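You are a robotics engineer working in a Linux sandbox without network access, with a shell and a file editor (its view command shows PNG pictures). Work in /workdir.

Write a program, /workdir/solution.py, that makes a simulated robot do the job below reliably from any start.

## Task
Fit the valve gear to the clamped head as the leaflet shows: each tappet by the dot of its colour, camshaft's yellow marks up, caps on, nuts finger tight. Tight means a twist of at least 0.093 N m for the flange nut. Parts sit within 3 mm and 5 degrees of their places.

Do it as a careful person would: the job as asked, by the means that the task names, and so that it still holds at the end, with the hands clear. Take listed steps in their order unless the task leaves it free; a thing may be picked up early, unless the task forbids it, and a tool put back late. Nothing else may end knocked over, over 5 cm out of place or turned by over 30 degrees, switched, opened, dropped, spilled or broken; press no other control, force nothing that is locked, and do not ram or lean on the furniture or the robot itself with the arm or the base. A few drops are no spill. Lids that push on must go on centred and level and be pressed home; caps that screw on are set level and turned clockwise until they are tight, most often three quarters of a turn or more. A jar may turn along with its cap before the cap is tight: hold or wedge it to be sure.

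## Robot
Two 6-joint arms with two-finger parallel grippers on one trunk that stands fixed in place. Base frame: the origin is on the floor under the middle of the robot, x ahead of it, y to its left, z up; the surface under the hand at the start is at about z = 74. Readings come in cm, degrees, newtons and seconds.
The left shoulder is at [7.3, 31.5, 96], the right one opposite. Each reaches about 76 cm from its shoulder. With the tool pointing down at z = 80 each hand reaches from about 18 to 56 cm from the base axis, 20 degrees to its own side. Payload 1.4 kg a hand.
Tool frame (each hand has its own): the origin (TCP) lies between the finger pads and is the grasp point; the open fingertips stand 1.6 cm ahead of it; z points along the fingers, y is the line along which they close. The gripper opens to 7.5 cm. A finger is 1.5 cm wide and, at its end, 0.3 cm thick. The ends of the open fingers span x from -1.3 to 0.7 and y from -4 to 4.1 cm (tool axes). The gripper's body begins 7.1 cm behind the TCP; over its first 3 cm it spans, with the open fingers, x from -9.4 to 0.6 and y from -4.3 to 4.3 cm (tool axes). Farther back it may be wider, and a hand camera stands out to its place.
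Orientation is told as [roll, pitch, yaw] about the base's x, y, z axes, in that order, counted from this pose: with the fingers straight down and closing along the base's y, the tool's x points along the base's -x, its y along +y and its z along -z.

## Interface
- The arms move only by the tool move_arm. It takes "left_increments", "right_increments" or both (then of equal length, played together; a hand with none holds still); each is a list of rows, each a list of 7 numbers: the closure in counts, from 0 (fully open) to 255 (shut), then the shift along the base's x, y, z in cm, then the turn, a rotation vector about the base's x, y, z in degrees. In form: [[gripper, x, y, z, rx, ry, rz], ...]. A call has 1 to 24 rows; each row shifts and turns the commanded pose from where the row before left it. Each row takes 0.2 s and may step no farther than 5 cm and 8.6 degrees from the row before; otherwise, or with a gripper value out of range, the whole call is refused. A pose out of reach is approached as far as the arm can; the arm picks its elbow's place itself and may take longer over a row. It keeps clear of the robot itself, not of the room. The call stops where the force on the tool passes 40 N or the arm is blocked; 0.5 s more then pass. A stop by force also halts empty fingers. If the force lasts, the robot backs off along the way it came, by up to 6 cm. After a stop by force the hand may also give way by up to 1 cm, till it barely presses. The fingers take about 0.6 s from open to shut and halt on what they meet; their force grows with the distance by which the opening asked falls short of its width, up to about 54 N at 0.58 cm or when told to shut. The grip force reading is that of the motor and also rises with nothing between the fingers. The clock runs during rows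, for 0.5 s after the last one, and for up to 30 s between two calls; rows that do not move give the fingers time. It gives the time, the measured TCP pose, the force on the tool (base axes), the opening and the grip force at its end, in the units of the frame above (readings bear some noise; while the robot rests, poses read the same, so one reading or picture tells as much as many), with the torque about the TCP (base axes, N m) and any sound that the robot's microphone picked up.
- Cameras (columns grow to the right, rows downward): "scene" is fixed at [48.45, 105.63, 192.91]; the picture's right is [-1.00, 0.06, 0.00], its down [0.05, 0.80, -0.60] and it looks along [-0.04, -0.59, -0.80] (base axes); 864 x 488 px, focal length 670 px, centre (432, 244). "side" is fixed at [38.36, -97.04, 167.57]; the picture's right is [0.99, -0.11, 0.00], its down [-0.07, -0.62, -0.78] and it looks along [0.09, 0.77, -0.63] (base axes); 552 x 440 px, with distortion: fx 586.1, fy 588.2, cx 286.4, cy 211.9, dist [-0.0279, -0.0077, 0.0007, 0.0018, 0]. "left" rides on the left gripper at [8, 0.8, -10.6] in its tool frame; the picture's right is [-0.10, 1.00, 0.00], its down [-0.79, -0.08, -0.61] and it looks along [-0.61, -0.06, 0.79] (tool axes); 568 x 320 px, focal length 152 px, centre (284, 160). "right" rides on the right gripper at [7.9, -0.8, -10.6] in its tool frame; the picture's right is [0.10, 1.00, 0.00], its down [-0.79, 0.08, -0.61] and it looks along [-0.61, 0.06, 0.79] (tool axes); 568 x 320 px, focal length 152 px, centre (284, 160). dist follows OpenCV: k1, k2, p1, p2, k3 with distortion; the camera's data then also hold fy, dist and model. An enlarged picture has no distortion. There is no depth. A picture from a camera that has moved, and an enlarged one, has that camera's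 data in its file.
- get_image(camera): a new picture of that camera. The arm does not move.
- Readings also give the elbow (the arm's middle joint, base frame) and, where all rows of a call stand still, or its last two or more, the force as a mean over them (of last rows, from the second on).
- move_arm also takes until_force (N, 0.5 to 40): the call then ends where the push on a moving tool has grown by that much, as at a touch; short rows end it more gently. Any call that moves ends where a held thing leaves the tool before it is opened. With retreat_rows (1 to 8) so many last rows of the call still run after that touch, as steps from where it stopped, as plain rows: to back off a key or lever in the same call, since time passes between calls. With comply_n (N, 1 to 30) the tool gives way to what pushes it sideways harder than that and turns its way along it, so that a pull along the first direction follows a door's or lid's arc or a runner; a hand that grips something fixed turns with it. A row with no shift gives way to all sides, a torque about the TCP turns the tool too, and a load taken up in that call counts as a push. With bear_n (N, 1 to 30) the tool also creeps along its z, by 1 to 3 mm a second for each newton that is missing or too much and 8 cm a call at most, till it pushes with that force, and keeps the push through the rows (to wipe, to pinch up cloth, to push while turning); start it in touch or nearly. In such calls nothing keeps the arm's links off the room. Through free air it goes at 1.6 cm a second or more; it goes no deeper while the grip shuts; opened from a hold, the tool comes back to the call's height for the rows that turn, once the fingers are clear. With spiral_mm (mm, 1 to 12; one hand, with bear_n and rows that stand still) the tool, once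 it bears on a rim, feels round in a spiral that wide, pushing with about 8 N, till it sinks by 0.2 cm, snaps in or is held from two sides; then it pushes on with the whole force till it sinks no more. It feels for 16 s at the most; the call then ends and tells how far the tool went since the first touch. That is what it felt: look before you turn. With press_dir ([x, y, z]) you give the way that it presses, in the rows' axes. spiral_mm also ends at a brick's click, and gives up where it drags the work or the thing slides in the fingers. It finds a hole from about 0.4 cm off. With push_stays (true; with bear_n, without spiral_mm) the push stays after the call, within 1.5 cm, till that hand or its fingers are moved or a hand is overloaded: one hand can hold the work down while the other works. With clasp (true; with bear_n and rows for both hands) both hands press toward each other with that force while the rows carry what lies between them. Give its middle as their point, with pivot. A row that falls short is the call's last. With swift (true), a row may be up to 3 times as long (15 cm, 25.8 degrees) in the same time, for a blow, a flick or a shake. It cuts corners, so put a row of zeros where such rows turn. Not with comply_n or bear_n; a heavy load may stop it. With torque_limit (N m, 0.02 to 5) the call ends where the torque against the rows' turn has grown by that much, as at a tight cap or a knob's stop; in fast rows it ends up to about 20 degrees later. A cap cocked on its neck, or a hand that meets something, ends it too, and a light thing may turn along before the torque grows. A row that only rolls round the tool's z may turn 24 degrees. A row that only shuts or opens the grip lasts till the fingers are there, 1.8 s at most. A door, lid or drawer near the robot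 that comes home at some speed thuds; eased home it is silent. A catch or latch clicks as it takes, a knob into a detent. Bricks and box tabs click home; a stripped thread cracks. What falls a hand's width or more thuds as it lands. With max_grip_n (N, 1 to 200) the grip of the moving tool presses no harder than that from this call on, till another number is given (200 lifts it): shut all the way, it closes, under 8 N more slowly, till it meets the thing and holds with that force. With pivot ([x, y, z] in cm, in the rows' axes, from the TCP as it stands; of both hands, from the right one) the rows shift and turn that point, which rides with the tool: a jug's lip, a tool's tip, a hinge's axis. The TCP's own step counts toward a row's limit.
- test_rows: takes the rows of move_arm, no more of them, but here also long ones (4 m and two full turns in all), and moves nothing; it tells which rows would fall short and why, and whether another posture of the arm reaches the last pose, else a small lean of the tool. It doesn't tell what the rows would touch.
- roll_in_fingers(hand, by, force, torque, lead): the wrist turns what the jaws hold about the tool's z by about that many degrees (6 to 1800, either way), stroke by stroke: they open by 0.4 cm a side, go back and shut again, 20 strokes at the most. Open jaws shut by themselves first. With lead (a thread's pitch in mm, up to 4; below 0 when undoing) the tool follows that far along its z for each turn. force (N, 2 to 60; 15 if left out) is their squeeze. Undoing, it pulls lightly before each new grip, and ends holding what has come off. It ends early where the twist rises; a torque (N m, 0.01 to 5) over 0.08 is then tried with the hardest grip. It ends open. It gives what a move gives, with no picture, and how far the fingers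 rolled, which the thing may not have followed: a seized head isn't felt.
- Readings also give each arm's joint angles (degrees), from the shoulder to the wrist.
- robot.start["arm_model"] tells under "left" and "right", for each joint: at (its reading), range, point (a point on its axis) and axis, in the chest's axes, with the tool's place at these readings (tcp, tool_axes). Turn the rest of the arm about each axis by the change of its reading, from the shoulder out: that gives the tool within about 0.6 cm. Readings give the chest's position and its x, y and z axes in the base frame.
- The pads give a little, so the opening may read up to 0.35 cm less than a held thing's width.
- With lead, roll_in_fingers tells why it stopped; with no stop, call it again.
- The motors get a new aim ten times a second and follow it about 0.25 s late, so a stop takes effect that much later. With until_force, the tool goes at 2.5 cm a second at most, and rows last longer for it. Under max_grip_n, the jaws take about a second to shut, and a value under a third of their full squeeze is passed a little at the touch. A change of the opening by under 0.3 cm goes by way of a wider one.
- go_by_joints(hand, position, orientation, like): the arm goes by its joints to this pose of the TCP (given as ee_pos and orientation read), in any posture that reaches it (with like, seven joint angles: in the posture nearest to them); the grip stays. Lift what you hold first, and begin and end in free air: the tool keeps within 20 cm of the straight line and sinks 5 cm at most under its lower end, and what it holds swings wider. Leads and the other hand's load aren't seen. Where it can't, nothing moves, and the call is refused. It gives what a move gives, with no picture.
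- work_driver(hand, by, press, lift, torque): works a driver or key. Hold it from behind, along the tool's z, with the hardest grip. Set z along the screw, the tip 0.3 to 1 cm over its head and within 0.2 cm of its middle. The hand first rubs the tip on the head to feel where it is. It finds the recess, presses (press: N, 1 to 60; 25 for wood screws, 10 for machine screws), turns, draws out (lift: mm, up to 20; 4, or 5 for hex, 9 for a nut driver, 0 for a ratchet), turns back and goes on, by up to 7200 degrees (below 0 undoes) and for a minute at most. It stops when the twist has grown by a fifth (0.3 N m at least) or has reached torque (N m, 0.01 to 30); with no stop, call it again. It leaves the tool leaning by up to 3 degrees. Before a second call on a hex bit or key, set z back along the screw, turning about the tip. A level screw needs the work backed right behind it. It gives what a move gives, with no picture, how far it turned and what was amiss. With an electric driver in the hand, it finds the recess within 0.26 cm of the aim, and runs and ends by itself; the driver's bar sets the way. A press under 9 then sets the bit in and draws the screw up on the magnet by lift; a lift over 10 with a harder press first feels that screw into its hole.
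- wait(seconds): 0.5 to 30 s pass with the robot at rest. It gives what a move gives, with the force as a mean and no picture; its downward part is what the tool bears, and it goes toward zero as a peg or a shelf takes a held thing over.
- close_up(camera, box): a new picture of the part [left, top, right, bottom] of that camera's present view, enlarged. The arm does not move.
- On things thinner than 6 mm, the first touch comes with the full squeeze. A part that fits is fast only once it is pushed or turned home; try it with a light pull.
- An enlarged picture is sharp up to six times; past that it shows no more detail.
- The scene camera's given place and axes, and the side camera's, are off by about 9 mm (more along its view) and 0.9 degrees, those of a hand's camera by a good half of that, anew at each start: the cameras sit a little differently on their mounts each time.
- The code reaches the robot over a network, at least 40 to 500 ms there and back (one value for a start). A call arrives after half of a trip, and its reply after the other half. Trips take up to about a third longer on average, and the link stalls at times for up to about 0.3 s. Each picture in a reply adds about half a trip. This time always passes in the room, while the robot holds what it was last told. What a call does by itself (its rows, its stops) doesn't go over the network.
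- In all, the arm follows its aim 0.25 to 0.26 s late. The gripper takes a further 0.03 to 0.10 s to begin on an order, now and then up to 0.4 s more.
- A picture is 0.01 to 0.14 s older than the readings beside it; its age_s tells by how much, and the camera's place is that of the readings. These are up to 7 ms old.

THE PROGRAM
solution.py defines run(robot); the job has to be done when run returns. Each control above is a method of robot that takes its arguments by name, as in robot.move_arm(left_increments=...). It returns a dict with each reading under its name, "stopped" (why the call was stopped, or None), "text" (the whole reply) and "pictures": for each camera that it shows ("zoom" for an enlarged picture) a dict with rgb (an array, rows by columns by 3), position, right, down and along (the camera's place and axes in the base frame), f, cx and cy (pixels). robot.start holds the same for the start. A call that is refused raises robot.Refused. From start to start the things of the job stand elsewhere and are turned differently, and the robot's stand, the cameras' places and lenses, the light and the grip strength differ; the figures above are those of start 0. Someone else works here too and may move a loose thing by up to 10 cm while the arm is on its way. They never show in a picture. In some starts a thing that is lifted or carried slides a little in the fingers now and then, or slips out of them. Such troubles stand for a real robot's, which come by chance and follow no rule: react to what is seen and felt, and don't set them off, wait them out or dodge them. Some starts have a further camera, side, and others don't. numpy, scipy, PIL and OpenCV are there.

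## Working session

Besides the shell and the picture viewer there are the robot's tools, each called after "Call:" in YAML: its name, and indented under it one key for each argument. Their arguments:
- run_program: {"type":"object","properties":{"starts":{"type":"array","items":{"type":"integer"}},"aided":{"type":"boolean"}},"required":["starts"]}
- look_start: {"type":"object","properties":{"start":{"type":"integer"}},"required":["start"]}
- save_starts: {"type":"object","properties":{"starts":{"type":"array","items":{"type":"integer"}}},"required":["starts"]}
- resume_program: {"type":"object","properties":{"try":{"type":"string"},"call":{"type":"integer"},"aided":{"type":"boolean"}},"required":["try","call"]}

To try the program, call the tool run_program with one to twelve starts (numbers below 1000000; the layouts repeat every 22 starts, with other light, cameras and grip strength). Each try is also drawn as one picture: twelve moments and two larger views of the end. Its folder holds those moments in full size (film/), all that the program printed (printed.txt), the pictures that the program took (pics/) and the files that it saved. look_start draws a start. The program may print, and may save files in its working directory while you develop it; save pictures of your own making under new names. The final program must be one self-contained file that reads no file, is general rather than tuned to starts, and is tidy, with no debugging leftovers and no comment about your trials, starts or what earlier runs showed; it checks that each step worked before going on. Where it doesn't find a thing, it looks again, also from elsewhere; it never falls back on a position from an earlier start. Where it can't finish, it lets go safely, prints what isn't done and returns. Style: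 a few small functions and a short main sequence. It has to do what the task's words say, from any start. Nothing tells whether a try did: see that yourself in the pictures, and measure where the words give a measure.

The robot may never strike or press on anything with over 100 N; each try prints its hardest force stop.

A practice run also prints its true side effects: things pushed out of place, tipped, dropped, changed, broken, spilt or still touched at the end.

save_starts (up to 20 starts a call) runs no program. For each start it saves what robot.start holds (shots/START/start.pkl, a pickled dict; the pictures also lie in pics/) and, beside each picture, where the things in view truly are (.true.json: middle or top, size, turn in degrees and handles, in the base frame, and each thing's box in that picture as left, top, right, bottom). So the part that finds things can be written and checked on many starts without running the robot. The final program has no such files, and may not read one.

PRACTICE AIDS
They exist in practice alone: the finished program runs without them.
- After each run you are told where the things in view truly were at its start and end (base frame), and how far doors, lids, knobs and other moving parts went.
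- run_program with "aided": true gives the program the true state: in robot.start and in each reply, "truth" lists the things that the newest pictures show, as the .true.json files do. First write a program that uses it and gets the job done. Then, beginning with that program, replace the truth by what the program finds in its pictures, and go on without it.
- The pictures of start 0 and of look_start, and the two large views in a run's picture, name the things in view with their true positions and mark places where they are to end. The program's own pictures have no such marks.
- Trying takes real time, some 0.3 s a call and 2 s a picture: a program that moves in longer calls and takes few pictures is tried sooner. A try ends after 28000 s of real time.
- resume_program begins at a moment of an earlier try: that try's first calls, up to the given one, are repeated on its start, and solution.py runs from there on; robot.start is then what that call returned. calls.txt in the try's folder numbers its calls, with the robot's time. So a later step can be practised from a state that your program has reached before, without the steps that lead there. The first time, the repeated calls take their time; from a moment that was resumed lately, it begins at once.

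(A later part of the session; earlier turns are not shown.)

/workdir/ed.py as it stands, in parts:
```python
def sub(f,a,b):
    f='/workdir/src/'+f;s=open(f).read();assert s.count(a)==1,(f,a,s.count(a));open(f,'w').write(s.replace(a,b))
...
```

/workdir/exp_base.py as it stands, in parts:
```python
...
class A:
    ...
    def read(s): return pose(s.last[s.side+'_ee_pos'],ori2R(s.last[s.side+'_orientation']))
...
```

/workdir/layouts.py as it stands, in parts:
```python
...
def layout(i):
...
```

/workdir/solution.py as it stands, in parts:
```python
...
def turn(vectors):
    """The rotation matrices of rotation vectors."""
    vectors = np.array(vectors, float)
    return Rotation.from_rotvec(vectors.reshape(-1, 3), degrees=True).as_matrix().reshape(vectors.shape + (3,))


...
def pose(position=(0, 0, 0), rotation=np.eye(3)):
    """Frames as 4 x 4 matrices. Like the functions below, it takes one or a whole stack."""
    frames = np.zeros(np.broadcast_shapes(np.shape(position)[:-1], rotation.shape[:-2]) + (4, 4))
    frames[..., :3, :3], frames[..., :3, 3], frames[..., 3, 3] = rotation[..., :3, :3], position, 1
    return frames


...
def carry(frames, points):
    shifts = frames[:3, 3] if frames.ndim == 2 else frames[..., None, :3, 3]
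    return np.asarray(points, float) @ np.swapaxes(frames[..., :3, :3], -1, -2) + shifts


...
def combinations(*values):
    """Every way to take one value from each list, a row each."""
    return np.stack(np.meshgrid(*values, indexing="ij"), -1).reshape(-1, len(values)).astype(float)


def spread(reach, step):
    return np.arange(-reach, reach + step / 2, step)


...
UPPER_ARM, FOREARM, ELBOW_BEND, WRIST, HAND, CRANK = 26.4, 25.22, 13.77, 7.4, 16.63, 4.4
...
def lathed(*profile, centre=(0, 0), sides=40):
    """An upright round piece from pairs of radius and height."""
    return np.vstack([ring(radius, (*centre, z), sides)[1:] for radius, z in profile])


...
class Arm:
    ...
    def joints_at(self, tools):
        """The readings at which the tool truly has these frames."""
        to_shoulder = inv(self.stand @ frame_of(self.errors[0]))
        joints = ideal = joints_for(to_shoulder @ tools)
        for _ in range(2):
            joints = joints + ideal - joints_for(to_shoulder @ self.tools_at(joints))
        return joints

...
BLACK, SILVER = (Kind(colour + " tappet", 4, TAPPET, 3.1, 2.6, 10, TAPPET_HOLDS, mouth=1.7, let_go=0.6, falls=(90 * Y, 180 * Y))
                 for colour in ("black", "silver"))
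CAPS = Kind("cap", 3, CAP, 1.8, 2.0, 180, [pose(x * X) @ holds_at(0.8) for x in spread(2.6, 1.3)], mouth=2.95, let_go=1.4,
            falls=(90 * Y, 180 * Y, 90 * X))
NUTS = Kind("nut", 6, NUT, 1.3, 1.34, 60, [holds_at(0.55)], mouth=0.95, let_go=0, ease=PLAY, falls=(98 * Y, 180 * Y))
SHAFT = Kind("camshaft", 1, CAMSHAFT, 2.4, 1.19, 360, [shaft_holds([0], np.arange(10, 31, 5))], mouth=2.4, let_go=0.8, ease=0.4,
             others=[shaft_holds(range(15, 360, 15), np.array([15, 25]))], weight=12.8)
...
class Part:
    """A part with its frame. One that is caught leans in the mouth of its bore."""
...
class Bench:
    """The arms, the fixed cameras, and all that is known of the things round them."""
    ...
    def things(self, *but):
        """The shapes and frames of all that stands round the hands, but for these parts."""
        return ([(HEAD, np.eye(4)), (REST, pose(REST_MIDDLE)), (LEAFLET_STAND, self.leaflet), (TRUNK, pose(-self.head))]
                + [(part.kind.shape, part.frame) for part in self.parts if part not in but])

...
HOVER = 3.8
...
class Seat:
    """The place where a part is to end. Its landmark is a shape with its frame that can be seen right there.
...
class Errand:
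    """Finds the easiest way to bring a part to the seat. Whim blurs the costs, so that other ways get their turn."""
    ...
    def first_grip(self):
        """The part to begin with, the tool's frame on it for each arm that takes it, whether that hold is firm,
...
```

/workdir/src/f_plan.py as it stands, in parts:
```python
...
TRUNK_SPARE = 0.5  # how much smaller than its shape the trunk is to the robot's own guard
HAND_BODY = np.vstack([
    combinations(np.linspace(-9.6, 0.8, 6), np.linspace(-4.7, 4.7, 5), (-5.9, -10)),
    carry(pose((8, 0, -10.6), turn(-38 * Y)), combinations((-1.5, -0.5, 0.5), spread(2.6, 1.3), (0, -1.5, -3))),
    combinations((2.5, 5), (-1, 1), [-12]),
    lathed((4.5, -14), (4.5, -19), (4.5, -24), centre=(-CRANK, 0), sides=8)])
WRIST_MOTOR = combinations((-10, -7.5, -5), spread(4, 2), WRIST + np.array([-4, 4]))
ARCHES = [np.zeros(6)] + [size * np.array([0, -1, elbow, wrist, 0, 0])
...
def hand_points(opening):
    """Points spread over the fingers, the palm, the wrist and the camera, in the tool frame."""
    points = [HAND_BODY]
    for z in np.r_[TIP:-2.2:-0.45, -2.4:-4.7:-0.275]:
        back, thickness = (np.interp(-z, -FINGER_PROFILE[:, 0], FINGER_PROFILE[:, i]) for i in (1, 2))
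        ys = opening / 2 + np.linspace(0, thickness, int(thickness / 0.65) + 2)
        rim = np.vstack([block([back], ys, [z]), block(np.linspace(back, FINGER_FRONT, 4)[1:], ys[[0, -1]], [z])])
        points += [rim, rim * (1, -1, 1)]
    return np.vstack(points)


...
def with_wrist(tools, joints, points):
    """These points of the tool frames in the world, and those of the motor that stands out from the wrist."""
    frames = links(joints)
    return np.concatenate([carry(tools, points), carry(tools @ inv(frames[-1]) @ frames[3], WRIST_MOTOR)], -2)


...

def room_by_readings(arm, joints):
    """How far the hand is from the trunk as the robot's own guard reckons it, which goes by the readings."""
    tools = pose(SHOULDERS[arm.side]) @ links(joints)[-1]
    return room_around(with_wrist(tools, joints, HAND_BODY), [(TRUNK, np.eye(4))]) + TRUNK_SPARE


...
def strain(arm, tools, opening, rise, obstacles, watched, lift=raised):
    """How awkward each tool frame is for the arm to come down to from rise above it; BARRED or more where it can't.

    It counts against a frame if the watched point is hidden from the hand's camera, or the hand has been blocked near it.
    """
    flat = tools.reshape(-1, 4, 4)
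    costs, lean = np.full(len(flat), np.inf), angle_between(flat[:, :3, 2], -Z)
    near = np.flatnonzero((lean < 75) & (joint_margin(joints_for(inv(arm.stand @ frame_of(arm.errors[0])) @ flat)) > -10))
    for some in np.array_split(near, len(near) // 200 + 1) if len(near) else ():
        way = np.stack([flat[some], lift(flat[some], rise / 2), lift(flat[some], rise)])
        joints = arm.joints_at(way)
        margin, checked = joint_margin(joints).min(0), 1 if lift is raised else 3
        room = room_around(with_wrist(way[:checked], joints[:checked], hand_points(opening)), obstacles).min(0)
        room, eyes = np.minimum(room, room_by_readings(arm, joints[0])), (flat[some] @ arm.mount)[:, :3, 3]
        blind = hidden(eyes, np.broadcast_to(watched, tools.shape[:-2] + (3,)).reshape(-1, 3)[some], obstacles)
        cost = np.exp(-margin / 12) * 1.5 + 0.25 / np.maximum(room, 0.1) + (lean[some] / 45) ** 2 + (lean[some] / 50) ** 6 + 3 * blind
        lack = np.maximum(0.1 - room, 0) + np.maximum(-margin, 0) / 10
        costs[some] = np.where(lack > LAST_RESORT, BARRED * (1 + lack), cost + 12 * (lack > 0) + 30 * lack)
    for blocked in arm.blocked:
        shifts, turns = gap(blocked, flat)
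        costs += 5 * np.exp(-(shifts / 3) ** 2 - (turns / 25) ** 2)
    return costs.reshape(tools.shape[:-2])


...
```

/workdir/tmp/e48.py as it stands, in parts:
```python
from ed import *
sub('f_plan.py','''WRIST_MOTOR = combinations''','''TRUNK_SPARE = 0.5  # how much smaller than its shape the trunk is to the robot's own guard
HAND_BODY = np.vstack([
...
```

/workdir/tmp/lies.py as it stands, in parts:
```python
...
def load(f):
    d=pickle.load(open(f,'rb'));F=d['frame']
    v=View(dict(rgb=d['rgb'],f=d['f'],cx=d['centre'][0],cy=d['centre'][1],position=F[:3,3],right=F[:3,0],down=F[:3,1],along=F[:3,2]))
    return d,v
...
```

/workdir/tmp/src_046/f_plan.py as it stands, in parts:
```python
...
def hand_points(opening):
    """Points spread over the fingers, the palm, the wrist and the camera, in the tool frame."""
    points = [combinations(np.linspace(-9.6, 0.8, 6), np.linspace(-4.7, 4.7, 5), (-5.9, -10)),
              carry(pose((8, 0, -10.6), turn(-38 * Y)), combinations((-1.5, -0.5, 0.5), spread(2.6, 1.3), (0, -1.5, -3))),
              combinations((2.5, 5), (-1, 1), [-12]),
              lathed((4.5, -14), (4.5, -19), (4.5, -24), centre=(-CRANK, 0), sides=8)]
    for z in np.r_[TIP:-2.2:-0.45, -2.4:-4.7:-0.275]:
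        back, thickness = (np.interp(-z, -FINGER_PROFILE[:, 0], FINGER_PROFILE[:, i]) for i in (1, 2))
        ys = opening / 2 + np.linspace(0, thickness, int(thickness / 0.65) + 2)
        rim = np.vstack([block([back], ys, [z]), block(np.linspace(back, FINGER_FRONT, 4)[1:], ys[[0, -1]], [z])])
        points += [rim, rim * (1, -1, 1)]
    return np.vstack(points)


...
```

```bash
cd /workdir && cat > tmp/e48b.py <<'EOF'
from ed import *
sub('f_plan.py','''HAND_BODY = np.vstack([
    combinations(np.linspace(-9.6, 0.8, 6), np.linspace(-4.7, 4.7, 5), (-5.9, -10)),
    carry(pose((8, 0, -10.6), turn(-38 * Y)), combinations((-1.5, -0.5, 0.5), spread(2.6, 1.3), (0, -1.5, -3))),
    combinations((2.5, 5), (-1, 1), [-12]),
    lathed((4.5, -14), (4.5, -19), (4.5, -24), centre=(-CRANK, 0), sides=8)])
''','')
sub('f_plan.py','''    points = [HAND_BODY]
''','''    points = [combinations(np.linspace(-9.6, 0.8, 6), np.linspace(-4.7, 4.7, 5), (-5.9, -10)),
              carry(pose((8, 0, -10.6), turn(-38 * Y)), combinations((-1.5, -0.5, 0.5), spread(2.6, 1.3), (0, -1.5, -3))),
              combinations((2.5, 5), (-1, 1), [-12]),
              lathed((4.5, -14), (4.5, -19), (4.5, -24), centre=(-CRANK, 0), sides=8)]
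''')
sub('f_plan.py','def room_by_readings(arm, joints):','def room_by_readings(arm, joints, opening):')
sub('f_plan.py','with_wrist(tools, joints, HAND_BODY)','with_wrist(tools, joints, hand_points(opening))')
sub('f_plan.py','''        room, eyes = np.minimum(room, room_by_readings(arm, joints[0])), (flat[some] @ arm.mount)[:, :3, 3]
''','''        room = np.minimum(room, room_by_readings(arm, joints[0], opening))
        eyes = (flat[some] @ arm.mount)[:, :3, 3]
''')
EOF
PYTHONPATH=.:$PYTHONPATH python3 tmp/e48b.py && python3 mk.py final && python3 -c "import dev;dev.load()" && diff tmp/solution_046.py solution.py
cat > chk48.py <<'EOF'
from layouts import *
import time
np.set_printoptions(precision=2,suppress=True,linewidth=200)
KN={'black tappet':BLACK,'silver tappet':SILVER,'camshaft':SHAFT,'camshaft cap':CAPS,'flange nut':NUTS}
for off in ((1.3,0,0),(0,0,0),(-1.3,0,0)):
    r,H,L,P=layout(3);b=Bench(r);b.head=H+off;b.leaflet=L
    for a in b.arms: a.stand=pose(-H-off)@a.stand;a.errors[0,:3]=np.array(off)+(-.5,0,0)
    b.parts=[Part(KN[n],F) for n,F in P if n!='silver tappet' or F[0,3]+H[0]<21]
    for k in range(3):
        t=time.process_time();e=Errand(b,Seat(SILVER,(0,-2.6,6.4)),k);p,g,firm,_=e.first_grip();(a,rel),=g.items()
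        T=p.frame@rel;q=a.joints_at(T[None])
        print(off,k,a.side,firm,q.round(),T[:3,2],room_by_readings(a,q,4.5),strain(a,T,4.5,HOVER,b.things(p),p.frame[:3,3],backed),'%.1fs'%(time.process_time()-t))
        a.blocked.append(T)
EOF
OMP_NUM_THREADS=1 timeout 100 python3 chk48.py; rm chk48.py
```

```text
556c556
<     holds the same part belongs to its team and moves along.
---
>     holds the same part belongs to its team and moves along. blocked lists the frames that it couldn't come down to.
562c562
<         self.errors, self.trim, self.sights = np.zeros((4, 6)), np.zeros(6), []
---
>         self.errors, self.trim, self.sights, self.blocked = np.zeros((4, 6)), np.zeros(6), [], []
716a717
>                     self.blocked.append(tool)
978a980
> TRUNK_SPARE = 0.5  # how much smaller than its shape the trunk is to the robot's own guard
1027a1030,1035
> def room_by_readings(arm, joints, opening):
>     """How far the hand is from the trunk as the robot's own guard reckons it, which goes by the readings."""
>     tools = pose(SHOULDERS[arm.side]) @ links(joints)[-1]
>     return room_around(with_wrist(tools, joints, hand_points(opening)), [(TRUNK, np.eye(4))]) + TRUNK_SPARE
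> 
> 
1046c1054
<     It counts against a frame if the watched point is hidden from the hand's camera.
---
>     It counts against a frame if the watched point is hidden from the hand's camera, or the hand has been blocked near it.
1055a1064
>         room = np.minimum(room, room_by_readings(arm, joints[0], opening))
1060a1070,1072
>     for blocked in arm.blocked:
>         shifts, turns = gap(blocked, flat)
>         costs += 5 * np.exp(-(shifts / 3) ** 2 - (turns / 25) ** 2)
1931c1943
<             if mishaps.count(str(mishap)) > 4:
---
>             if mishaps.count(str(mishap)) > 6:
(1.3, 0, 0) 0 right True [[ 49.  23. 131.  26.  -0.  27.]] [ 0.  0. -1.] [0.79] 3.994106382070053 0.6s
(1.3, 0, 0) 1 right True [[ 43.  17. 140.  23.   0.  81.]] [ 0.  0. -1.] [0.54] 4.539867740130561 0.6s
(1.3, 0, 0) 2 left True [[-67.  55.  73.  53.  -0. -29.]] [ 0.  0. -1.] [0.54] 4.406138176576709 2.3s
(0, 0, 0) 0 right True [[ 49.  23. 131.  26.  -0.  27.]] [ 0.  0. -1.] [0.79] 3.994106382070053 0.6s
(0, 0, 0) 1 left True [[-64.  47.  87.  45.  -0. -86.]] [ 0.  0. -1.] [0.79] 3.9926249451870177 2.2s
(0, 0, 0) 2 right True [[ 49.  23. 131.  26.  -0.  27.]] [ 0.  0. -1.] [0.79] 8.994106382070052 2.2s
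(-1.3, 0, 0) 0 left False [[-66.  49.  82.  47.   1. -65.]] [ 0.02 -0.   -1.  ] [0.81] 3.916618883127902 19.9s
(-1.3, 0, 0) 1 right False [[ 47.  20. 135.  25.  -1.  48.]] [ 0.02 -0.   -1.  ] [0.84] 3.9436299242007355 23.3s
(-1.3, 0, 0) 2 right False [[ 45.  19. 135.  25.  -1.  56.]] [ 0.03 -0.01 -1.  ] [0.8] 8.08600627059793 21.3s
```

```bash
cd /workdir && cp solution.py tmp/solution_048.py && rm -rf tmp/src_048 && cp -r src tmp/src_048 && python3 -c "import ast;ast.parse(open('solution.py').read())" && awk '{ if (length($0)>m) m=length($0) } END {print m}' solution.py
```

```text
134
```

Call:
run_program:
  starts: [179,166,167,168,169,170,171,172,173,174]

```text
start 179: the program ran to its end; ended at 2841 s after 1679 calls; force stops 0; side effects: none; picture: runs/048_start179/film.png
truly, at the start (base frame, cm): camshaft middle [26.5, -25.7, 77.9], turned -90.0 degrees; silver tappet middle [20.2, -10.4, 75.3], turned 142.0 degrees; black tappet middle [28.6, 8.3, 75.3], turned -95.0 degrees; black tappet middle [43.4, 0.8, 75.3], turned -85.0 degrees; silver tappet middle [22.2, 9.9, 75.3], turned 74.0 degrees; silver tappet middle [46.9, 9.3, 75.3], turned -174.0 degrees; black tappet middle [35.4, -0.5, 75.3], turned -87.0 degrees; black tappet middle [51.4, 4.2, 75.3], turned 81.0 degrees; silver tappet middle [53.8, -8.7, 75.3], turned 177.0 degrees; camshaft cap middle [62.5, -45.1, 75.0], turned -109.0 degrees; camshaft cap middle [53.4, -57.0, 75.0], turned -102.0 degrees; camshaft cap middle [47.1, -72.9, 75.0], turned 152.0 degrees; flange nut middle [41.8, -50.6, 74.7], turned -66.0 degrees; flange nut middle [34.8, -51.4, 74.7], turned -89.0 degrees; flange nut middle [38.6, -62.2, 74.7], turned -129.0 degrees; flange nut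 middle [32.8, -59.8, 74.7], turned 156.0 degrees
truly, at the end (base frame, cm): camshaft middle [43.5, -25.8, 85.0], turned -90.0 degrees; silver tappet middle [43.5, -22.4, 81.7], turned -139.0 degrees; black tappet middle [43.5, -36.9, 81.7], turned -175.0 degrees; black tappet middle [43.5, -31.7, 81.7], turned 65.0 degrees; silver tappet middle [43.5, -41.0, 81.7], turned 174.0 degrees; silver tappet middle [43.5, -27.6, 81.7], turned -64.0 degrees; black tappet middle [43.5, -13.1, 81.7], turned -38.0 degrees; black tappet middle [43.5, -18.3, 81.7], turned 121.0 degrees; silver tappet middle [43.5, -9.0, 81.7], turned 98.0 degrees; camshaft cap middle [43.5, -44.5, 86.0], turned -91.0 degrees; camshaft cap middle [43.5, -25.0, 86.0], turned -90.0 degrees; camshaft cap middle [43.5, -5.5, 86.0], turned -91.0 degrees; flange nut middle [40.8, -5.5, 87.6], turned 91.0 degrees; flange nut middle [46.2, -44.5, 87.6], turned 55.0 degrees; flange nut middle [46.2, -5.5, 87.6], turned -8.0 degrees; flange nut middle [46.2, -25.0, 87.6], turned -117.0 degrees
black tappet at x = 0, y = -6.7: it stood differently from how it had seemed
black tappet at x = 0, y = 11.9: no hand could reach one
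The valve gear is fitted.

start 166: the program ran to its end; ended at 4092 s after 2029 calls; force stops 0; side effects: none; picture: runs/048_start166/film.png
truly, at the start (base frame, cm): camshaft middle [31.5, -0.7, 77.9], turned -90.0 degrees; silver tappet middle [40.9, 23.7, 75.3], turned 99.0 degrees; black tappet middle [27.2, 31.5, 75.3], turned 160.0 degrees; black tappet middle [45.9, 33.0, 75.3], turned 148.0 degrees; silver tappet middle [35.2, 37.5, 75.3], turned -135.0 degrees; silver tappet middle [48.2, 46.7, 75.3], turned -39.0 degrees; black tappet middle [33.6, 28.3, 75.3], turned -177.0 degrees; black tappet middle [52.7, 36.4, 75.3], turned 60.0 degrees; silver tappet middle [68.5, 32.6, 75.3], turned 33.0 degrees; camshaft cap middle [64.9, -23.0, 75.0], turned 138.0 degrees; camshaft cap middle [58.5, -36.5, 75.0], turned 124.0 degrees; camshaft cap middle [49.1, -39.2, 75.0], turned 1.0 degrees; flange nut middle [47.9, -25.6, 74.7], turned -115.0 degrees; flange nut middle [38.4, -24.2, 74.7], turned -78.0 degrees; flange nut middle [32.9, -38.0, 74.7], turned -95.0 degrees; flange nut middle [52.3, -25.6, 74.7], turned -17.0 degrees
truly, at the end (base frame, cm): camshaft middle [48.5, -0.8, 85.0], turned -90.0 degrees; silver tappet middle [48.5, -2.6, 81.7], turned 117.0 degrees; black tappet middle [48.5, 11.9, 81.7], turned 30.0 degrees; black tappet middle [48.5, -6.7, 81.7], turned 158.0 degrees; silver tappet middle [48.5, 16.0, 81.7], turned -118.0 degrees; silver tappet middle [48.5, 2.6, 81.7], turned 164.0 degrees; black tappet middle [48.5, 6.7, 81.7], turned 72.0 degrees; black tappet middle [48.5, -11.9, 81.7], turned 40.0 degrees; silver tappet middle [48.5, -16.0, 81.7], turned -28.0 degrees; camshaft cap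 middle [48.5, -19.5, 86.0], turned 89.0 degrees; camshaft cap middle [48.5, 19.5, 86.0], turned 90.0 degrees; camshaft cap middle [48.5, 0.0, 86.0], turned 90.0 degrees; flange nut middle [45.8, 19.5, 87.6], turned 104.0 degrees; flange nut middle [45.8, -19.5, 87.6], turned 62.0 degrees; flange nut middle [51.2, -19.5, 87.6], turned 30.0 degrees; flange nut middle [51.2, 19.5, 87.6], turned 70.0 degrees
silver tappet at x = 0, y = -16: stopped in row 9 (left hand): the held thing left the tool; the commanded pose is now the measured one
silver tappet at x = 0, y = -2.6: stopped in row 11 (left hand): the held thing left the tool; the commanded pose is now the measured one
silver tappet at x = 0, y = 2.6: it stood differently from how it had seemed
silver tappet at x = 0, y = 2.6: it stood differently from how it had seemed
cap at x = 0, y = 0: stopped in row 12 (right hand): the held thing left the tool; the commanded pose is now the measured one
cap at x = 0, y = 19.5: it stood differently from how it had seemed
cap at x = 0, y = 19.5: it stood differently from how it had seemed
cap at x = 0, y = 19.5: no hand could reach one
The valve gear is fitted.

start 167: the program ran to its end; ended at 3443 s after 1731 calls; force stops 0; side effects: none; picture: runs/048_start167/film.png
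truly, at the start (base frame, cm): camshaft middle [31.5, 9.3, 77.9], turned -90.0 degrees; silver tappet middle [25.8, 40.2, 75.3], turned -106.0 degrees; black tappet middle [27.5, 50.8, 75.3], turned -128.0 degrees; black tappet middle [56.1, 33.9, 75.3], turned -72.0 degrees; silver tappet middle [37.3, 49.3, 75.3], turned 6.0 degrees; silver tappet middle [48.4, 58.9, 75.3], turned -168.0 degrees; black tappet middle [51.8, 43.2, 75.3], turned 58.0 degrees; black tappet middle [43.9, 41.3, 75.3], turned -163.0 degrees; silver tappet middle [66.0, 42.4, 75.3], turned 40.0 degrees; camshaft cap middle [59.4, -19.1, 75.0], turned -20.0 degrees; camshaft cap middle [49.8, -25.8, 75.0], turned -14.0 degrees; camshaft cap middle [49.9, -35.2, 75.0], turned 95.0 degrees; flange nut middle [34.1, -21.3, 74.7], turned -123.0 degrees; flange nut middle [32.9, -15.9, 74.7], turned -19.0 degrees; flange nut middle [39.1, -21.9, 74.7], turned 55.0 degrees; flange nut middle [43.3, -20.5, 74.7], turned -68.0 degrees
truly, at the end (base frame, cm): camshaft middle [48.5, 9.2, 85.0], turned -90.0 degrees; silver tappet middle [48.5, 12.6, 81.7], turned -76.0 degrees; black tappet middle [48.5, 16.7, 81.7], turned -98.0 degrees; black tappet middle [48.5, 21.9, 81.7], turned -92.0 degrees; silver tappet middle [48.5, 7.4, 81.7], turned -74.0 degrees; silver tappet middle [48.5, -6.0, 81.7], turned 82.0 degrees; black tappet middle [48.5, -1.9, 81.7], turned -2.0 degrees; black tappet middle [48.5, 3.3, 81.7], turned -173.0 degrees; silver tappet middle [48.5, 26.0, 81.7], turned 70.0 degrees; camshaft cap middle [48.5, 10.0, 86.0], turned -91.0 degrees; camshaft cap middle [48.5, 29.5, 86.0], turned 90.0 degrees; camshaft cap middle [48.5, -9.4, 86.0], turned 90.0 degrees; flange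 nut middle [45.8, 10.0, 87.6], turned -67.0 degrees; flange nut middle [51.2, 10.0, 87.6], turned 63.0 degrees; flange nut middle [45.8, -9.5, 87.6], turned 132.0 degrees; flange nut middle [51.2, -9.5, 87.6], turned -16.0 degrees
The valve gear is fitted.

start 168: the program ran to its end; ended at 3226 s after 1718 calls; force stops 0; side effects: none; picture: runs/048_start168/film.png
truly, at the start (base frame, cm): camshaft middle [26.1, 4.7, 76.0], turned 89.0 degrees; silver tappet middle [27.7, 35.7, 75.3], turned 104.0 degrees; black tappet middle [33.6, 43.3, 75.3], turned -27.0 degrees; black tappet middle [46.8, 31.2, 75.3], turned 60.0 degrees; silver tappet middle [44.4, 41.8, 75.3], turned -44.0 degrees; silver tappet middle [50.5, 40.0, 75.3], turned -128.0 degrees; black tappet middle [37.5, 17.4, 75.3], turned 10.0 degrees; black tappet middle [59.1, 38.3, 75.3], turned -128.0 degrees; silver tappet middle [57.1, 32.3, 75.3], turned 121.0 degrees; camshaft cap middle [51.3, -26.4, 75.0], turned -118.0 degrees; camshaft cap middle [69.1, -26.7, 75.0], turned 55.0 degrees; camshaft cap middle [57.9, -41.1, 75.0], turned -12.0 degrees; flange nut middle [28.0, -21.3, 74.7], turned 122.0 degrees; flange nut middle [45.8, -18.9, 74.7], turned 32.0 degrees; flange nut middle [39.5, -19.4, 74.7], turned -100.0 degrees; flange nut middle [34.2, -19.4, 74.7], turned -34.0 degrees
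truly, at the end (base frame, cm): camshaft middle [48.5, 4.4, 85.0], turned -90.0 degrees; silver tappet middle [48.5, 7.6, 81.7], turned 173.0 degrees; black tappet middle [48.5, -1.7, 81.7], turned -18.0 degrees; black tappet middle [48.5, 11.7, 81.7], turned 88.0 degrees; silver tappet middle [48.5, 2.4, 81.7], turned -102.0 degrees; silver tappet middle [48.5, -11.0, 81.7], turned -138.0 degrees; black tappet middle [48.5, 16.9, 81.7], turned 30.0 degrees; black tappet middle [48.5, -6.9, 81.7], turned 162.0 degrees; silver tappet middle [48.5, 21.0, 81.7], turned 41.0 degrees; camshaft cap middle [48.5, 5.0, 86.0], turned -90.0 degrees; camshaft cap middle [48.5, 24.6, 86.0], turned -90.0 degrees; camshaft cap middle [48.5, -14.5, 86.0], turned -90.0 degrees; flange nut middle [45.8, 5.0, 87.6], turned 174.0 degrees; flange nut middle [45.8, 24.5, 87.6], turned 161.0 degrees; flange nut middle [51.2, 24.5, 87.6], turned -48.0 degrees; flange nut middle [51.2, 5.0, 87.6], turned -8.0 degrees
cap at x = 0, y = 19.5: it stood differently from how it had seemed
The valve gear is fitted.

start 169: the program ran to its end; ended at 3373 s after 1961 calls; force stops 0; side effects: none; picture: runs/048_start169/film.png
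truly, at the start (base frame, cm): camshaft middle [36.5, 4.3, 77.9], turned -90.0 degrees; silver tappet middle [42.4, 31.6, 75.3], turned 55.0 degrees; black tappet middle [32.1, 36.0, 75.3], turned 50.0 degrees; black tappet middle [63.6, 21.1, 75.3], turned -73.0 degrees; silver tappet middle [35.0, 41.7, 75.3], turned 79.0 degrees; silver tappet middle [53.9, 50.5, 75.3], turned 132.0 degrees; black tappet middle [55.8, 33.4, 75.3], turned -70.0 degrees; black tappet middle [55.9, 41.0, 75.3], turned -132.0 degrees; silver tappet middle [63.8, 29.5, 75.3], turned 73.0 degrees; camshaft cap middle [68.7, -21.2, 75.0], turned 140.0 degrees; camshaft cap middle [65.2, -34.6, 75.0], turned 30.0 degrees; camshaft cap middle [56.5, -36.9, 75.0], turned 121.0 degrees; flange nut middle [30.0, -14.6, 74.7], turned -58.0 degrees; flange nut middle [44.6, -17.1, 74.7], turned -110.0 degrees; flange nut middle [42.7, -21.8, 74.7], turned -50.0 degrees; flange nut middle [58.6, -29.9, 74.7], turned -40.0 degrees
truly, at the end (base frame, cm): camshaft middle [53.5, 4.4, 85.0], turned -90.0 degrees; silver tappet middle [53.5, 7.6, 81.7], turned 55.0 degrees; black tappet middle [53.5, 11.7, 81.7], turned -60.0 degrees; black tappet middle [53.5, 16.9, 81.7], turned -92.0 degrees; silver tappet middle [53.5, 2.4, 81.7], turned 32.0 degrees; silver tappet middle [53.5, -11.0, 81.7], turned 32.0 degrees; black tappet middle [53.5, -1.7, 81.7], turned -97.0 degrees; black tappet middle [53.5, -6.9, 81.7], turned 178.0 degrees; silver tappet middle [53.5, 21.0, 81.7], turned 142.0 degrees; camshaft cap middle [53.5, -14.5, 86.0], turned 90.0 degrees; camshaft cap middle [53.5, 24.5, 86.0], turned 90.0 degrees; camshaft cap middle [53.5, 5.0, 86.0], turned 89.0 degrees; flange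 nut middle [56.2, 5.0, 87.6], turned 23.0 degrees; flange nut middle [56.2, 24.5, 87.6], turned -105.0 degrees; flange nut middle [50.8, 5.0, 87.6], turned -7.0 degrees; flange nut middle [56.2, -14.5, 87.6], turned -15.0 degrees
nut at x = -2.7, y = -19.5: it wasn't where it had been seen
The valve gear is fitted.

start 170: the program ran to its end; ended at 3686 s after 1814 calls; force stops 0; side effects: none; picture: runs/048_start170/film.png
truly, at the start (base frame, cm): camshaft middle [25.4, 2.2, 76.0], turned -96.0 degrees; silver tappet middle [33.5, 42.0, 75.3], turned 113.0 degrees; black tappet middle [28.3, 48.3, 75.3], turned 12.0 degrees; black tappet middle [49.6, 35.8, 75.3], turned 159.0 degrees; silver tappet middle [32.1, 34.4, 75.3], turned -60.0 degrees; silver tappet middle [59.7, 49.1, 75.3], turned -121.0 degrees; black tappet middle [38.0, 34.7, 75.3], turned -4.0 degrees; black tappet middle [59.4, 42.8, 75.3], turned -17.0 degrees; silver tappet middle [61.7, 27.2, 75.3], turned 156.0 degrees; camshaft cap middle [61.1, -12.7, 75.0], turned -67.0 degrees; camshaft cap middle [56.4, -24.8, 75.0], turned -134.0 degrees; camshaft cap middle [59.5, -40.6, 75.0], turned 99.0 degrees; flange nut middle [35.0, -15.6, 74.7], turned 128.0 degrees; flange nut middle [53.3, -18.5, 74.7], turned 36.0 degrees; flange nut middle [36.7, -31.8, 74.7], turned 113.0 degrees; flange nut middle [45.9, -30.0, 74.7], turned 143.0 degrees
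truly, at the end (base frame, cm): camshaft middle [48.5, 9.2, 85.0], turned -90.0 degrees; silver tappet middle [48.5, -6.0, 81.7], turned 83.0 degrees; black tappet middle [48.5, -1.9, 81.7], turned -148.0 degrees; black tappet middle [48.5, 16.7, 81.7], turned -150.0 degrees; silver tappet middle [48.5, 7.4, 81.7], turned 120.0 degrees; silver tappet middle [48.5, 12.6, 81.7], turned 129.0 degrees; black tappet middle [48.5, 3.3, 81.7], turned -122.0 degrees; black tappet middle [48.5, 21.9, 81.7], turned -37.0 degrees; silver tappet middle [48.5, 26.0, 81.7], turned 116.0 degrees; camshaft cap middle [48.5, 29.5, 86.0], turned 90.0 degrees; camshaft cap middle [48.5, -9.5, 86.0], turned -91.0 degrees; camshaft cap middle [48.5, 10.0, 86.0], turned 90.0 degrees; flange nut middle [51.2, 10.0, 87.6], turned -177.0 degrees; flange nut middle [45.8, 29.5, 87.6], turned -54.0 degrees; flange nut middle [45.8, -9.5, 87.6], turned -128.0 degrees; flange nut middle [51.2, -9.5, 87.6], turned -128.0 degrees
black tappet at x = 0, y = 6.7: stopped in row 11 (left hand): the held thing left the tool; the commanded pose is now the measured one
The valve gear is fitted.

start 171: the program ran to its end; ended at 3057 s after 1776 calls; force stops 0; side effects: none; picture: runs/048_start171/film.png
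truly, at the start (base frame, cm): camshaft middle [26.5, 9.3, 77.9], turned -90.0 degrees; silver tappet middle [21.3, 42.0, 75.3], turned -36.0 degrees; black tappet middle [28.6, 58.6, 75.3], turned -128.0 degrees; black tappet middle [50.1, 35.3, 75.3], turned 139.0 degrees; silver tappet middle [31.7, 49.0, 75.3], turned 124.0 degrees; silver tappet middle [45.5, 44.3, 75.3], turned -148.0 degrees; black tappet middle [35.5, 37.0, 75.3], turned 161.0 degrees; black tappet middle [55.8, 53.2, 75.3], turned -101.0 degrees; silver tappet middle [58.0, 40.7, 75.3], turned 98.0 degrees; camshaft cap middle [59.9, -14.7, 75.0], turned -87.0 degrees; camshaft cap middle [50.6, -25.0, 75.0], turned 13.0 degrees; camshaft cap middle [36.1, -38.9, 75.0], turned 137.0 degrees; flange nut middle [29.8, -5.9, 74.7], turned 119.0 degrees; flange nut middle [44.9, -15.4, 74.7], turned -25.0 degrees; flange nut middle [34.7, -14.0, 74.7], turned -32.0 degrees; flange nut middle [31.7, -27.2, 74.7], turned -42.0 degrees
truly, at the end (base frame, cm): camshaft middle [43.5, 9.2, 85.0], turned -90.0 degrees; silver tappet middle [43.5, 12.6, 81.7], turned 4.0 degrees; black tappet middle [43.5, -1.9, 81.7], turned -178.0 degrees; black tappet middle [43.5, 16.7, 81.7], turned 128.0 degrees; silver tappet middle [43.5, -6.0, 81.7], turned 74.0 degrees; silver tappet middle [43.5, 7.4, 81.7], turned 102.0 degrees; black tappet middle [43.5, 3.3, 81.7], turned 41.0 degrees; black tappet middle [43.5, 21.9, 81.7], turned -151.0 degrees; silver tappet middle [43.5, 26.0, 81.7], turned 8.0 degrees; camshaft cap middle [43.5, 29.5, 86.0], turned 90.0 degrees; camshaft cap middle [43.5, -9.5, 86.0], turned 90.0 degrees; camshaft cap middle [43.5, 10.0, 86.0], turned -90.0 degrees; flange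 nut middle [46.2, 10.0, 87.6], turned -73.0 degrees; flange nut middle [40.8, 29.5, 87.6], turned 54.0 degrees; flange nut middle [40.8, 10.0, 87.6], turned 84.0 degrees; flange nut middle [46.2, 29.5, 87.6], turned 115.0 degrees
black tappet at x = 0, y = -11.9: it slipped
cap at x = 0, y = 0: something was in the hand's way
cap at x = 0, y = 19.5: it wasn't where it had been seen
The valve gear is fitted.

start 172: the program ran to its end; ended at 3605 s after 1901 calls; force stops 0; side effects: none; picture: runs/048_start172/film.png
truly, at the start (base frame, cm): camshaft middle [31.5, -20.7, 77.9], turned -90.0 degrees; silver tappet middle [37.4, -2.1, 75.3], turned 124.0 degrees; black tappet middle [26.5, 10.7, 75.3], turned 84.0 degrees; black tappet middle [48.5, 5.6, 75.3], turned -10.0 degrees; silver tappet middle [32.4, 7.3, 75.3], turned -64.0 degrees; silver tappet middle [56.3, 17.7, 75.3], turned 61.0 degrees; black tappet middle [42.6, 10.7, 75.3], turned 31.0 degrees; black tappet middle [74.4, 6.7, 75.3], turned 109.0 degrees; silver tappet middle [57.5, 6.3, 75.3], turned 125.0 degrees; camshaft cap middle [60.4, -49.6, 75.0], turned -22.0 degrees; camshaft cap middle [49.1, -56.5, 75.0], turned -33.0 degrees; camshaft cap middle [49.8, -67.1, 75.0], turned -156.0 degrees; flange nut middle [47.5, -46.0, 74.7], turned 155.0 degrees; flange nut middle [40.2, -43.5, 74.7], turned -53.0 degrees; flange nut middle [42.6, -50.3, 74.7], turned -75.0 degrees; flange nut middle [37.6, -56.4, 74.7], turned 107.0 degrees
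truly, at the end (base frame, cm): camshaft middle [48.5, -20.8, 85.0], turned -90.0 degrees; silver tappet middle [48.5, -22.6, 81.7], turned -146.0 degrees; black tappet middle [48.5, -31.9, 81.7], turned -22.0 degrees; black tappet middle [48.5, -13.3, 81.7], turned -40.0 degrees; silver tappet middle [48.5, -36.0, 81.7], turned -64.0 degrees; silver tappet middle [48.5, -17.4, 81.7], turned 31.0 degrees; black tappet middle [48.5, -26.7, 81.7], turned -18.0 degrees; black tappet middle [48.5, -8.1, 81.7], turned 59.0 degrees; silver tappet middle [48.5, -4.0, 81.7], turned -4.0 degrees; camshaft cap middle [48.5, -0.5, 86.0], turned -91.0 degrees; camshaft cap middle [48.5, -39.5, 86.0], turned -90.0 degrees; camshaft cap middle [48.5, -20.0, 86.0], turned -91.0 degrees; flange nut middle [45.8, -0.5, 87.6], turned -178.0 degrees; flange nut middle [51.2, -0.5, 87.6], turned -68.0 degrees; flange nut middle [51.2, -20.0, 87.6], turned -28.0 degrees; flange nut middle [45.8, -20.0, 87.6], turned -155.0 degrees
black tappet at x = 0, y = -11.9: it wasn't where it had been seen
black tappet at x = 0, y = 11.9: it stood differently from how it had seemed
silver tappet at x = 0, y = 16: it wouldn't go in
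cap at x = 0, y = -19.5: it slipped
The valve gear is fitted.

start 173: the program ran to its end; ended at 3636 s after 1854 calls; force stops 0; side effects: none; picture: runs/048_start173/film.png
truly, at the start (base frame, cm): camshaft middle [31.5, 19.3, 77.9], turned -90.0 degrees; silver tappet middle [30.5, 45.3, 75.3], turned -130.0 degrees; black tappet middle [30.5, 60.5, 75.3], turned -76.0 degrees; black tappet middle [49.4, 48.6, 75.3], turned 98.0 degrees; silver tappet middle [56.0, 45.7, 75.3], turned -120.0 degrees; silver tappet middle [47.6, 55.3, 75.3], turned -178.0 degrees; black tappet middle [37.7, 43.6, 75.3], turned -116.0 degrees; black tappet middle [66.1, 54.6, 75.3], turned 11.0 degrees; silver tappet middle [62.4, 41.4, 75.3], turned -161.0 degrees; camshaft cap middle [55.9, -7.0, 75.0], turned -95.0 degrees; camshaft cap middle [63.9, -12.8, 75.0], turned 155.0 degrees; camshaft cap middle [53.6, -18.2, 75.0], turned 39.0 degrees; flange nut middle [37.7, -8.9, 74.7], turned 44.0 degrees; flange nut middle [36.1, -2.0, 74.7], turned 6.0 degrees; flange nut middle [28.6, -11.8, 74.7], turned -77.0 degrees; flange nut middle [40.2, -2.7, 74.7], turned -44.0 degrees
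truly, at the end (base frame, cm): camshaft middle [48.5, 19.4, 85.0], turned -90.0 degrees; silver tappet middle [48.5, 4.0, 81.7], turned -150.0 degrees; black tappet middle [48.5, 8.1, 81.7], turned 175.0 degrees; black tappet middle [48.5, 13.3, 81.7], turned 68.0 degrees; silver tappet middle [48.5, 22.6, 81.7], turned -150.0 degrees; silver tappet middle [48.5, 17.4, 81.7], turned 62.0 degrees; black tappet middle [48.5, 26.7, 81.7], turned -95.0 degrees; black tappet middle [48.5, 31.9, 81.7], turned 41.0 degrees; silver tappet middle [48.5, 36.0, 81.7], turned -81.0 degrees; camshaft cap middle [48.6, 0.5, 86.0], turned -90.0 degrees; camshaft cap middle [48.5, 39.5, 86.0], turned -90.0 degrees; camshaft cap middle [48.6, 20.0, 86.0], turned 90.0 degrees; flange nut middle [51.2, 20.0, 87.6], turned 135.0 degrees; flange nut middle [45.8, 20.0, 87.6], turned 174.0 degrees; flange nut middle [51.2, 39.5, 87.6], turned 35.0 degrees; flange nut middle [45.8, 39.5, 87.6], turned -24.0 degrees
cap at x = 0, y = 0: it wouldn't go in
The valve gear is fitted.

start 174: the program ran to its end; ended at 3671 s after 1848 calls; force stops 0; side effects: none; picture: runs/048_start174/film.png
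truly, at the start (base frame, cm): camshaft middle [26.5, 4.3, 77.9], turned -90.0 degrees; silver tappet middle [34.7, 29.8, 75.3], turned -30.0 degrees; black tappet middle [20.8, 41.9, 75.3], turned 143.0 degrees; black tappet middle [43.3, 43.0, 75.3], turned -123.0 degrees; silver tappet middle [30.1, 40.8, 75.3], turned 30.0 degrees; silver tappet middle [44.4, 51.6, 75.3], turned -26.0 degrees; black tappet middle [45.1, 30.1, 75.3], turned -91.0 degrees; black tappet middle [64.0, 40.4, 75.3], turned -19.0 degrees; silver tappet middle [54.6, 35.3, 75.3], turned -138.0 degrees; camshaft cap middle [48.9, -23.6, 75.0], turned -60.0 degrees; camshaft cap middle [45.8, -30.0, 75.0], turned -93.0 degrees; camshaft cap middle [43.7, -42.2, 75.0], turned 51.0 degrees; flange nut middle [30.9, -4.2, 74.7], turned 83.0 degrees; flange nut middle [33.1, -15.4, 74.7], turned -111.0 degrees; flange nut middle [20.5, -27.2, 74.7], turned -70.0 degrees; flange nut middle [41.0, -23.4, 74.7], turned 89.0 degrees
truly, at the end (base frame, cm): camshaft middle [43.5, 4.4, 85.0], turned -90.0 degrees; silver tappet middle [43.5, 21.0, 81.7], turned 130.0 degrees; black tappet middle [43.5, 11.7, 81.7], turned -137.0 degrees; black tappet middle [43.5, -6.9, 81.7], turned -132.0 degrees; silver tappet middle [43.5, 7.6, 81.7], turned 83.0 degrees; silver tappet middle [43.5, 2.4, 81.7], turned -146.0 degrees; black tappet middle [43.5, -1.7, 81.7], turned -111.0 degrees; black tappet middle [43.5, 16.9, 81.7], turned 23.0 degrees; silver tappet middle [43.5, -11.0, 81.7], turned 163.0 degrees; camshaft cap middle [43.5, 24.5, 86.0], turned 90.0 degrees; camshaft cap middle [43.5, -14.5, 86.0], turned -90.0 degrees; camshaft cap middle [43.5, 5.0, 86.0], turned 90.0 degrees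; flange nut middle [40.8, 24.5, 87.6], turned 171.0 degrees; flange nut middle [46.2, -14.5, 87.6], turned -139.0 degrees; flange nut middle [46.2, 24.5, 87.6], turned -4.0 degrees; flange nut middle [46.2, 5.0, 87.6], turned 62.0 degrees
black tappet at x = 0, y = 11.9: it wasn't where it had been seen
The valve gear is fitted.
```

```bash
cd /workdir && cat tmp/forkpics.py; timeout 120 python3 tmp/forkpics.py 048; ls runs/048_start179/film; cat runs/048_start179/film/*.json 2>/dev/null | head -30; python3 -c "
from PIL import Image
import glob
for f in sorted(glob.glob('runs/048_start179/film/*.png'))+['runs/048_start179/film.png']: print(f,Image.open(f).size)"; cmp solution.py runs/048_start179/solution.py && echo same
```

```text
"""forkpics.py run : the best late picture of the fork in each try."""
import sys,glob,json,re,os
sys.path.insert(0,'/workdir/tmp')
from lib import *
from PIL import Image
def pic(f):
    d=json.load(open(f));d['rgb']=np.array(Image.open(f[:-4]+'png').convert('RGB'));return d
tiles=[]
for d in sorted(glob.glob('/workdir/runs/%s_*'%sys.argv[1])):
    fs=sorted(glob.glob(d+'/pics/*.json'),key=lambda f:int(os.path.basename(f).split('_')[0]))
    head=find_head([View(pic(f)) for f in fs if os.path.basename(f).startswith('000_')])
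    best=[]
    for f in fs[len(fs)//2:]:
        p=json.load(open(f));R=np.array([p['right'],p['down'],p['along']])
        l=R@(head+(0,-22.3,11.5)-np.array(p['position']))
        if l[2]<1: continue
        u=np.array([p['cx'],p['cy']])+p['f']*l[:2]/l[2]
        s=p['f']/l[2]
        if 1.5*s<u[0]<568-1.5*s and 1.5*s<u[1]<320-1.5*s: best.append((s,f,u))
    best.sort(key=lambda b:-b[0])
    for s,f,u in best[:1]+best[len(best)//3:len(best)//3+1]:
        im=cv2.imread(f[:-4]+'png');k=320/(8*s)
        t=cv2.warpAffine(im,np.array([[k,0,160-k*u[0]],[0,k,160-k*u[1]]]),(320,320),flags=cv2.INTER_CUBIC)
        cv2.putText(t,d[-7:]+' '+os.path.basename(f)[:4],(3,14),0,.5,(0,255,255));tiles.append(t)
while len(tiles)%6: tiles.append(0*tiles[0])
cv2.imwrite('/workdir/tmp/fork.png',np.vstack([np.hstack(tiles[i:i+6]) for i in range(0,len(tiles),6)]))
00_0s.png
01_81s.png
02_136s.png
03_269s.png
04_513s.png
05_707s.png
06_969s.png
07_1192s.png
08_1627s.png
09_2222s.png
10_2466s.png
11_2841s.png
runs/048_start179/film/00_0s.png (640, 400)
runs/048_start179/film/01_81s.png (640, 400)
runs/048_start179/film/02_136s.png (640, 400)
runs/048_start179/film/03_269s.png (640, 400)
runs/048_start179/film/04_513s.png (640, 400)
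runs/048_start179/film/05_707s.png (640, 400)
runs/048_start179/film/06_969s.png (640, 400)
runs/048_start179/film/07_1192s.png (640, 400)
runs/048_start179/film/08_1627s.png (640, 400)
runs/048_start179/film/09_2222s.png (640, 400)
runs/048_start179/film/10_2466s.png (640, 400)
runs/048_start179/film/11_2841s.png (640, 400)
runs/048_start179/film.png (1280, 1000)
same
```

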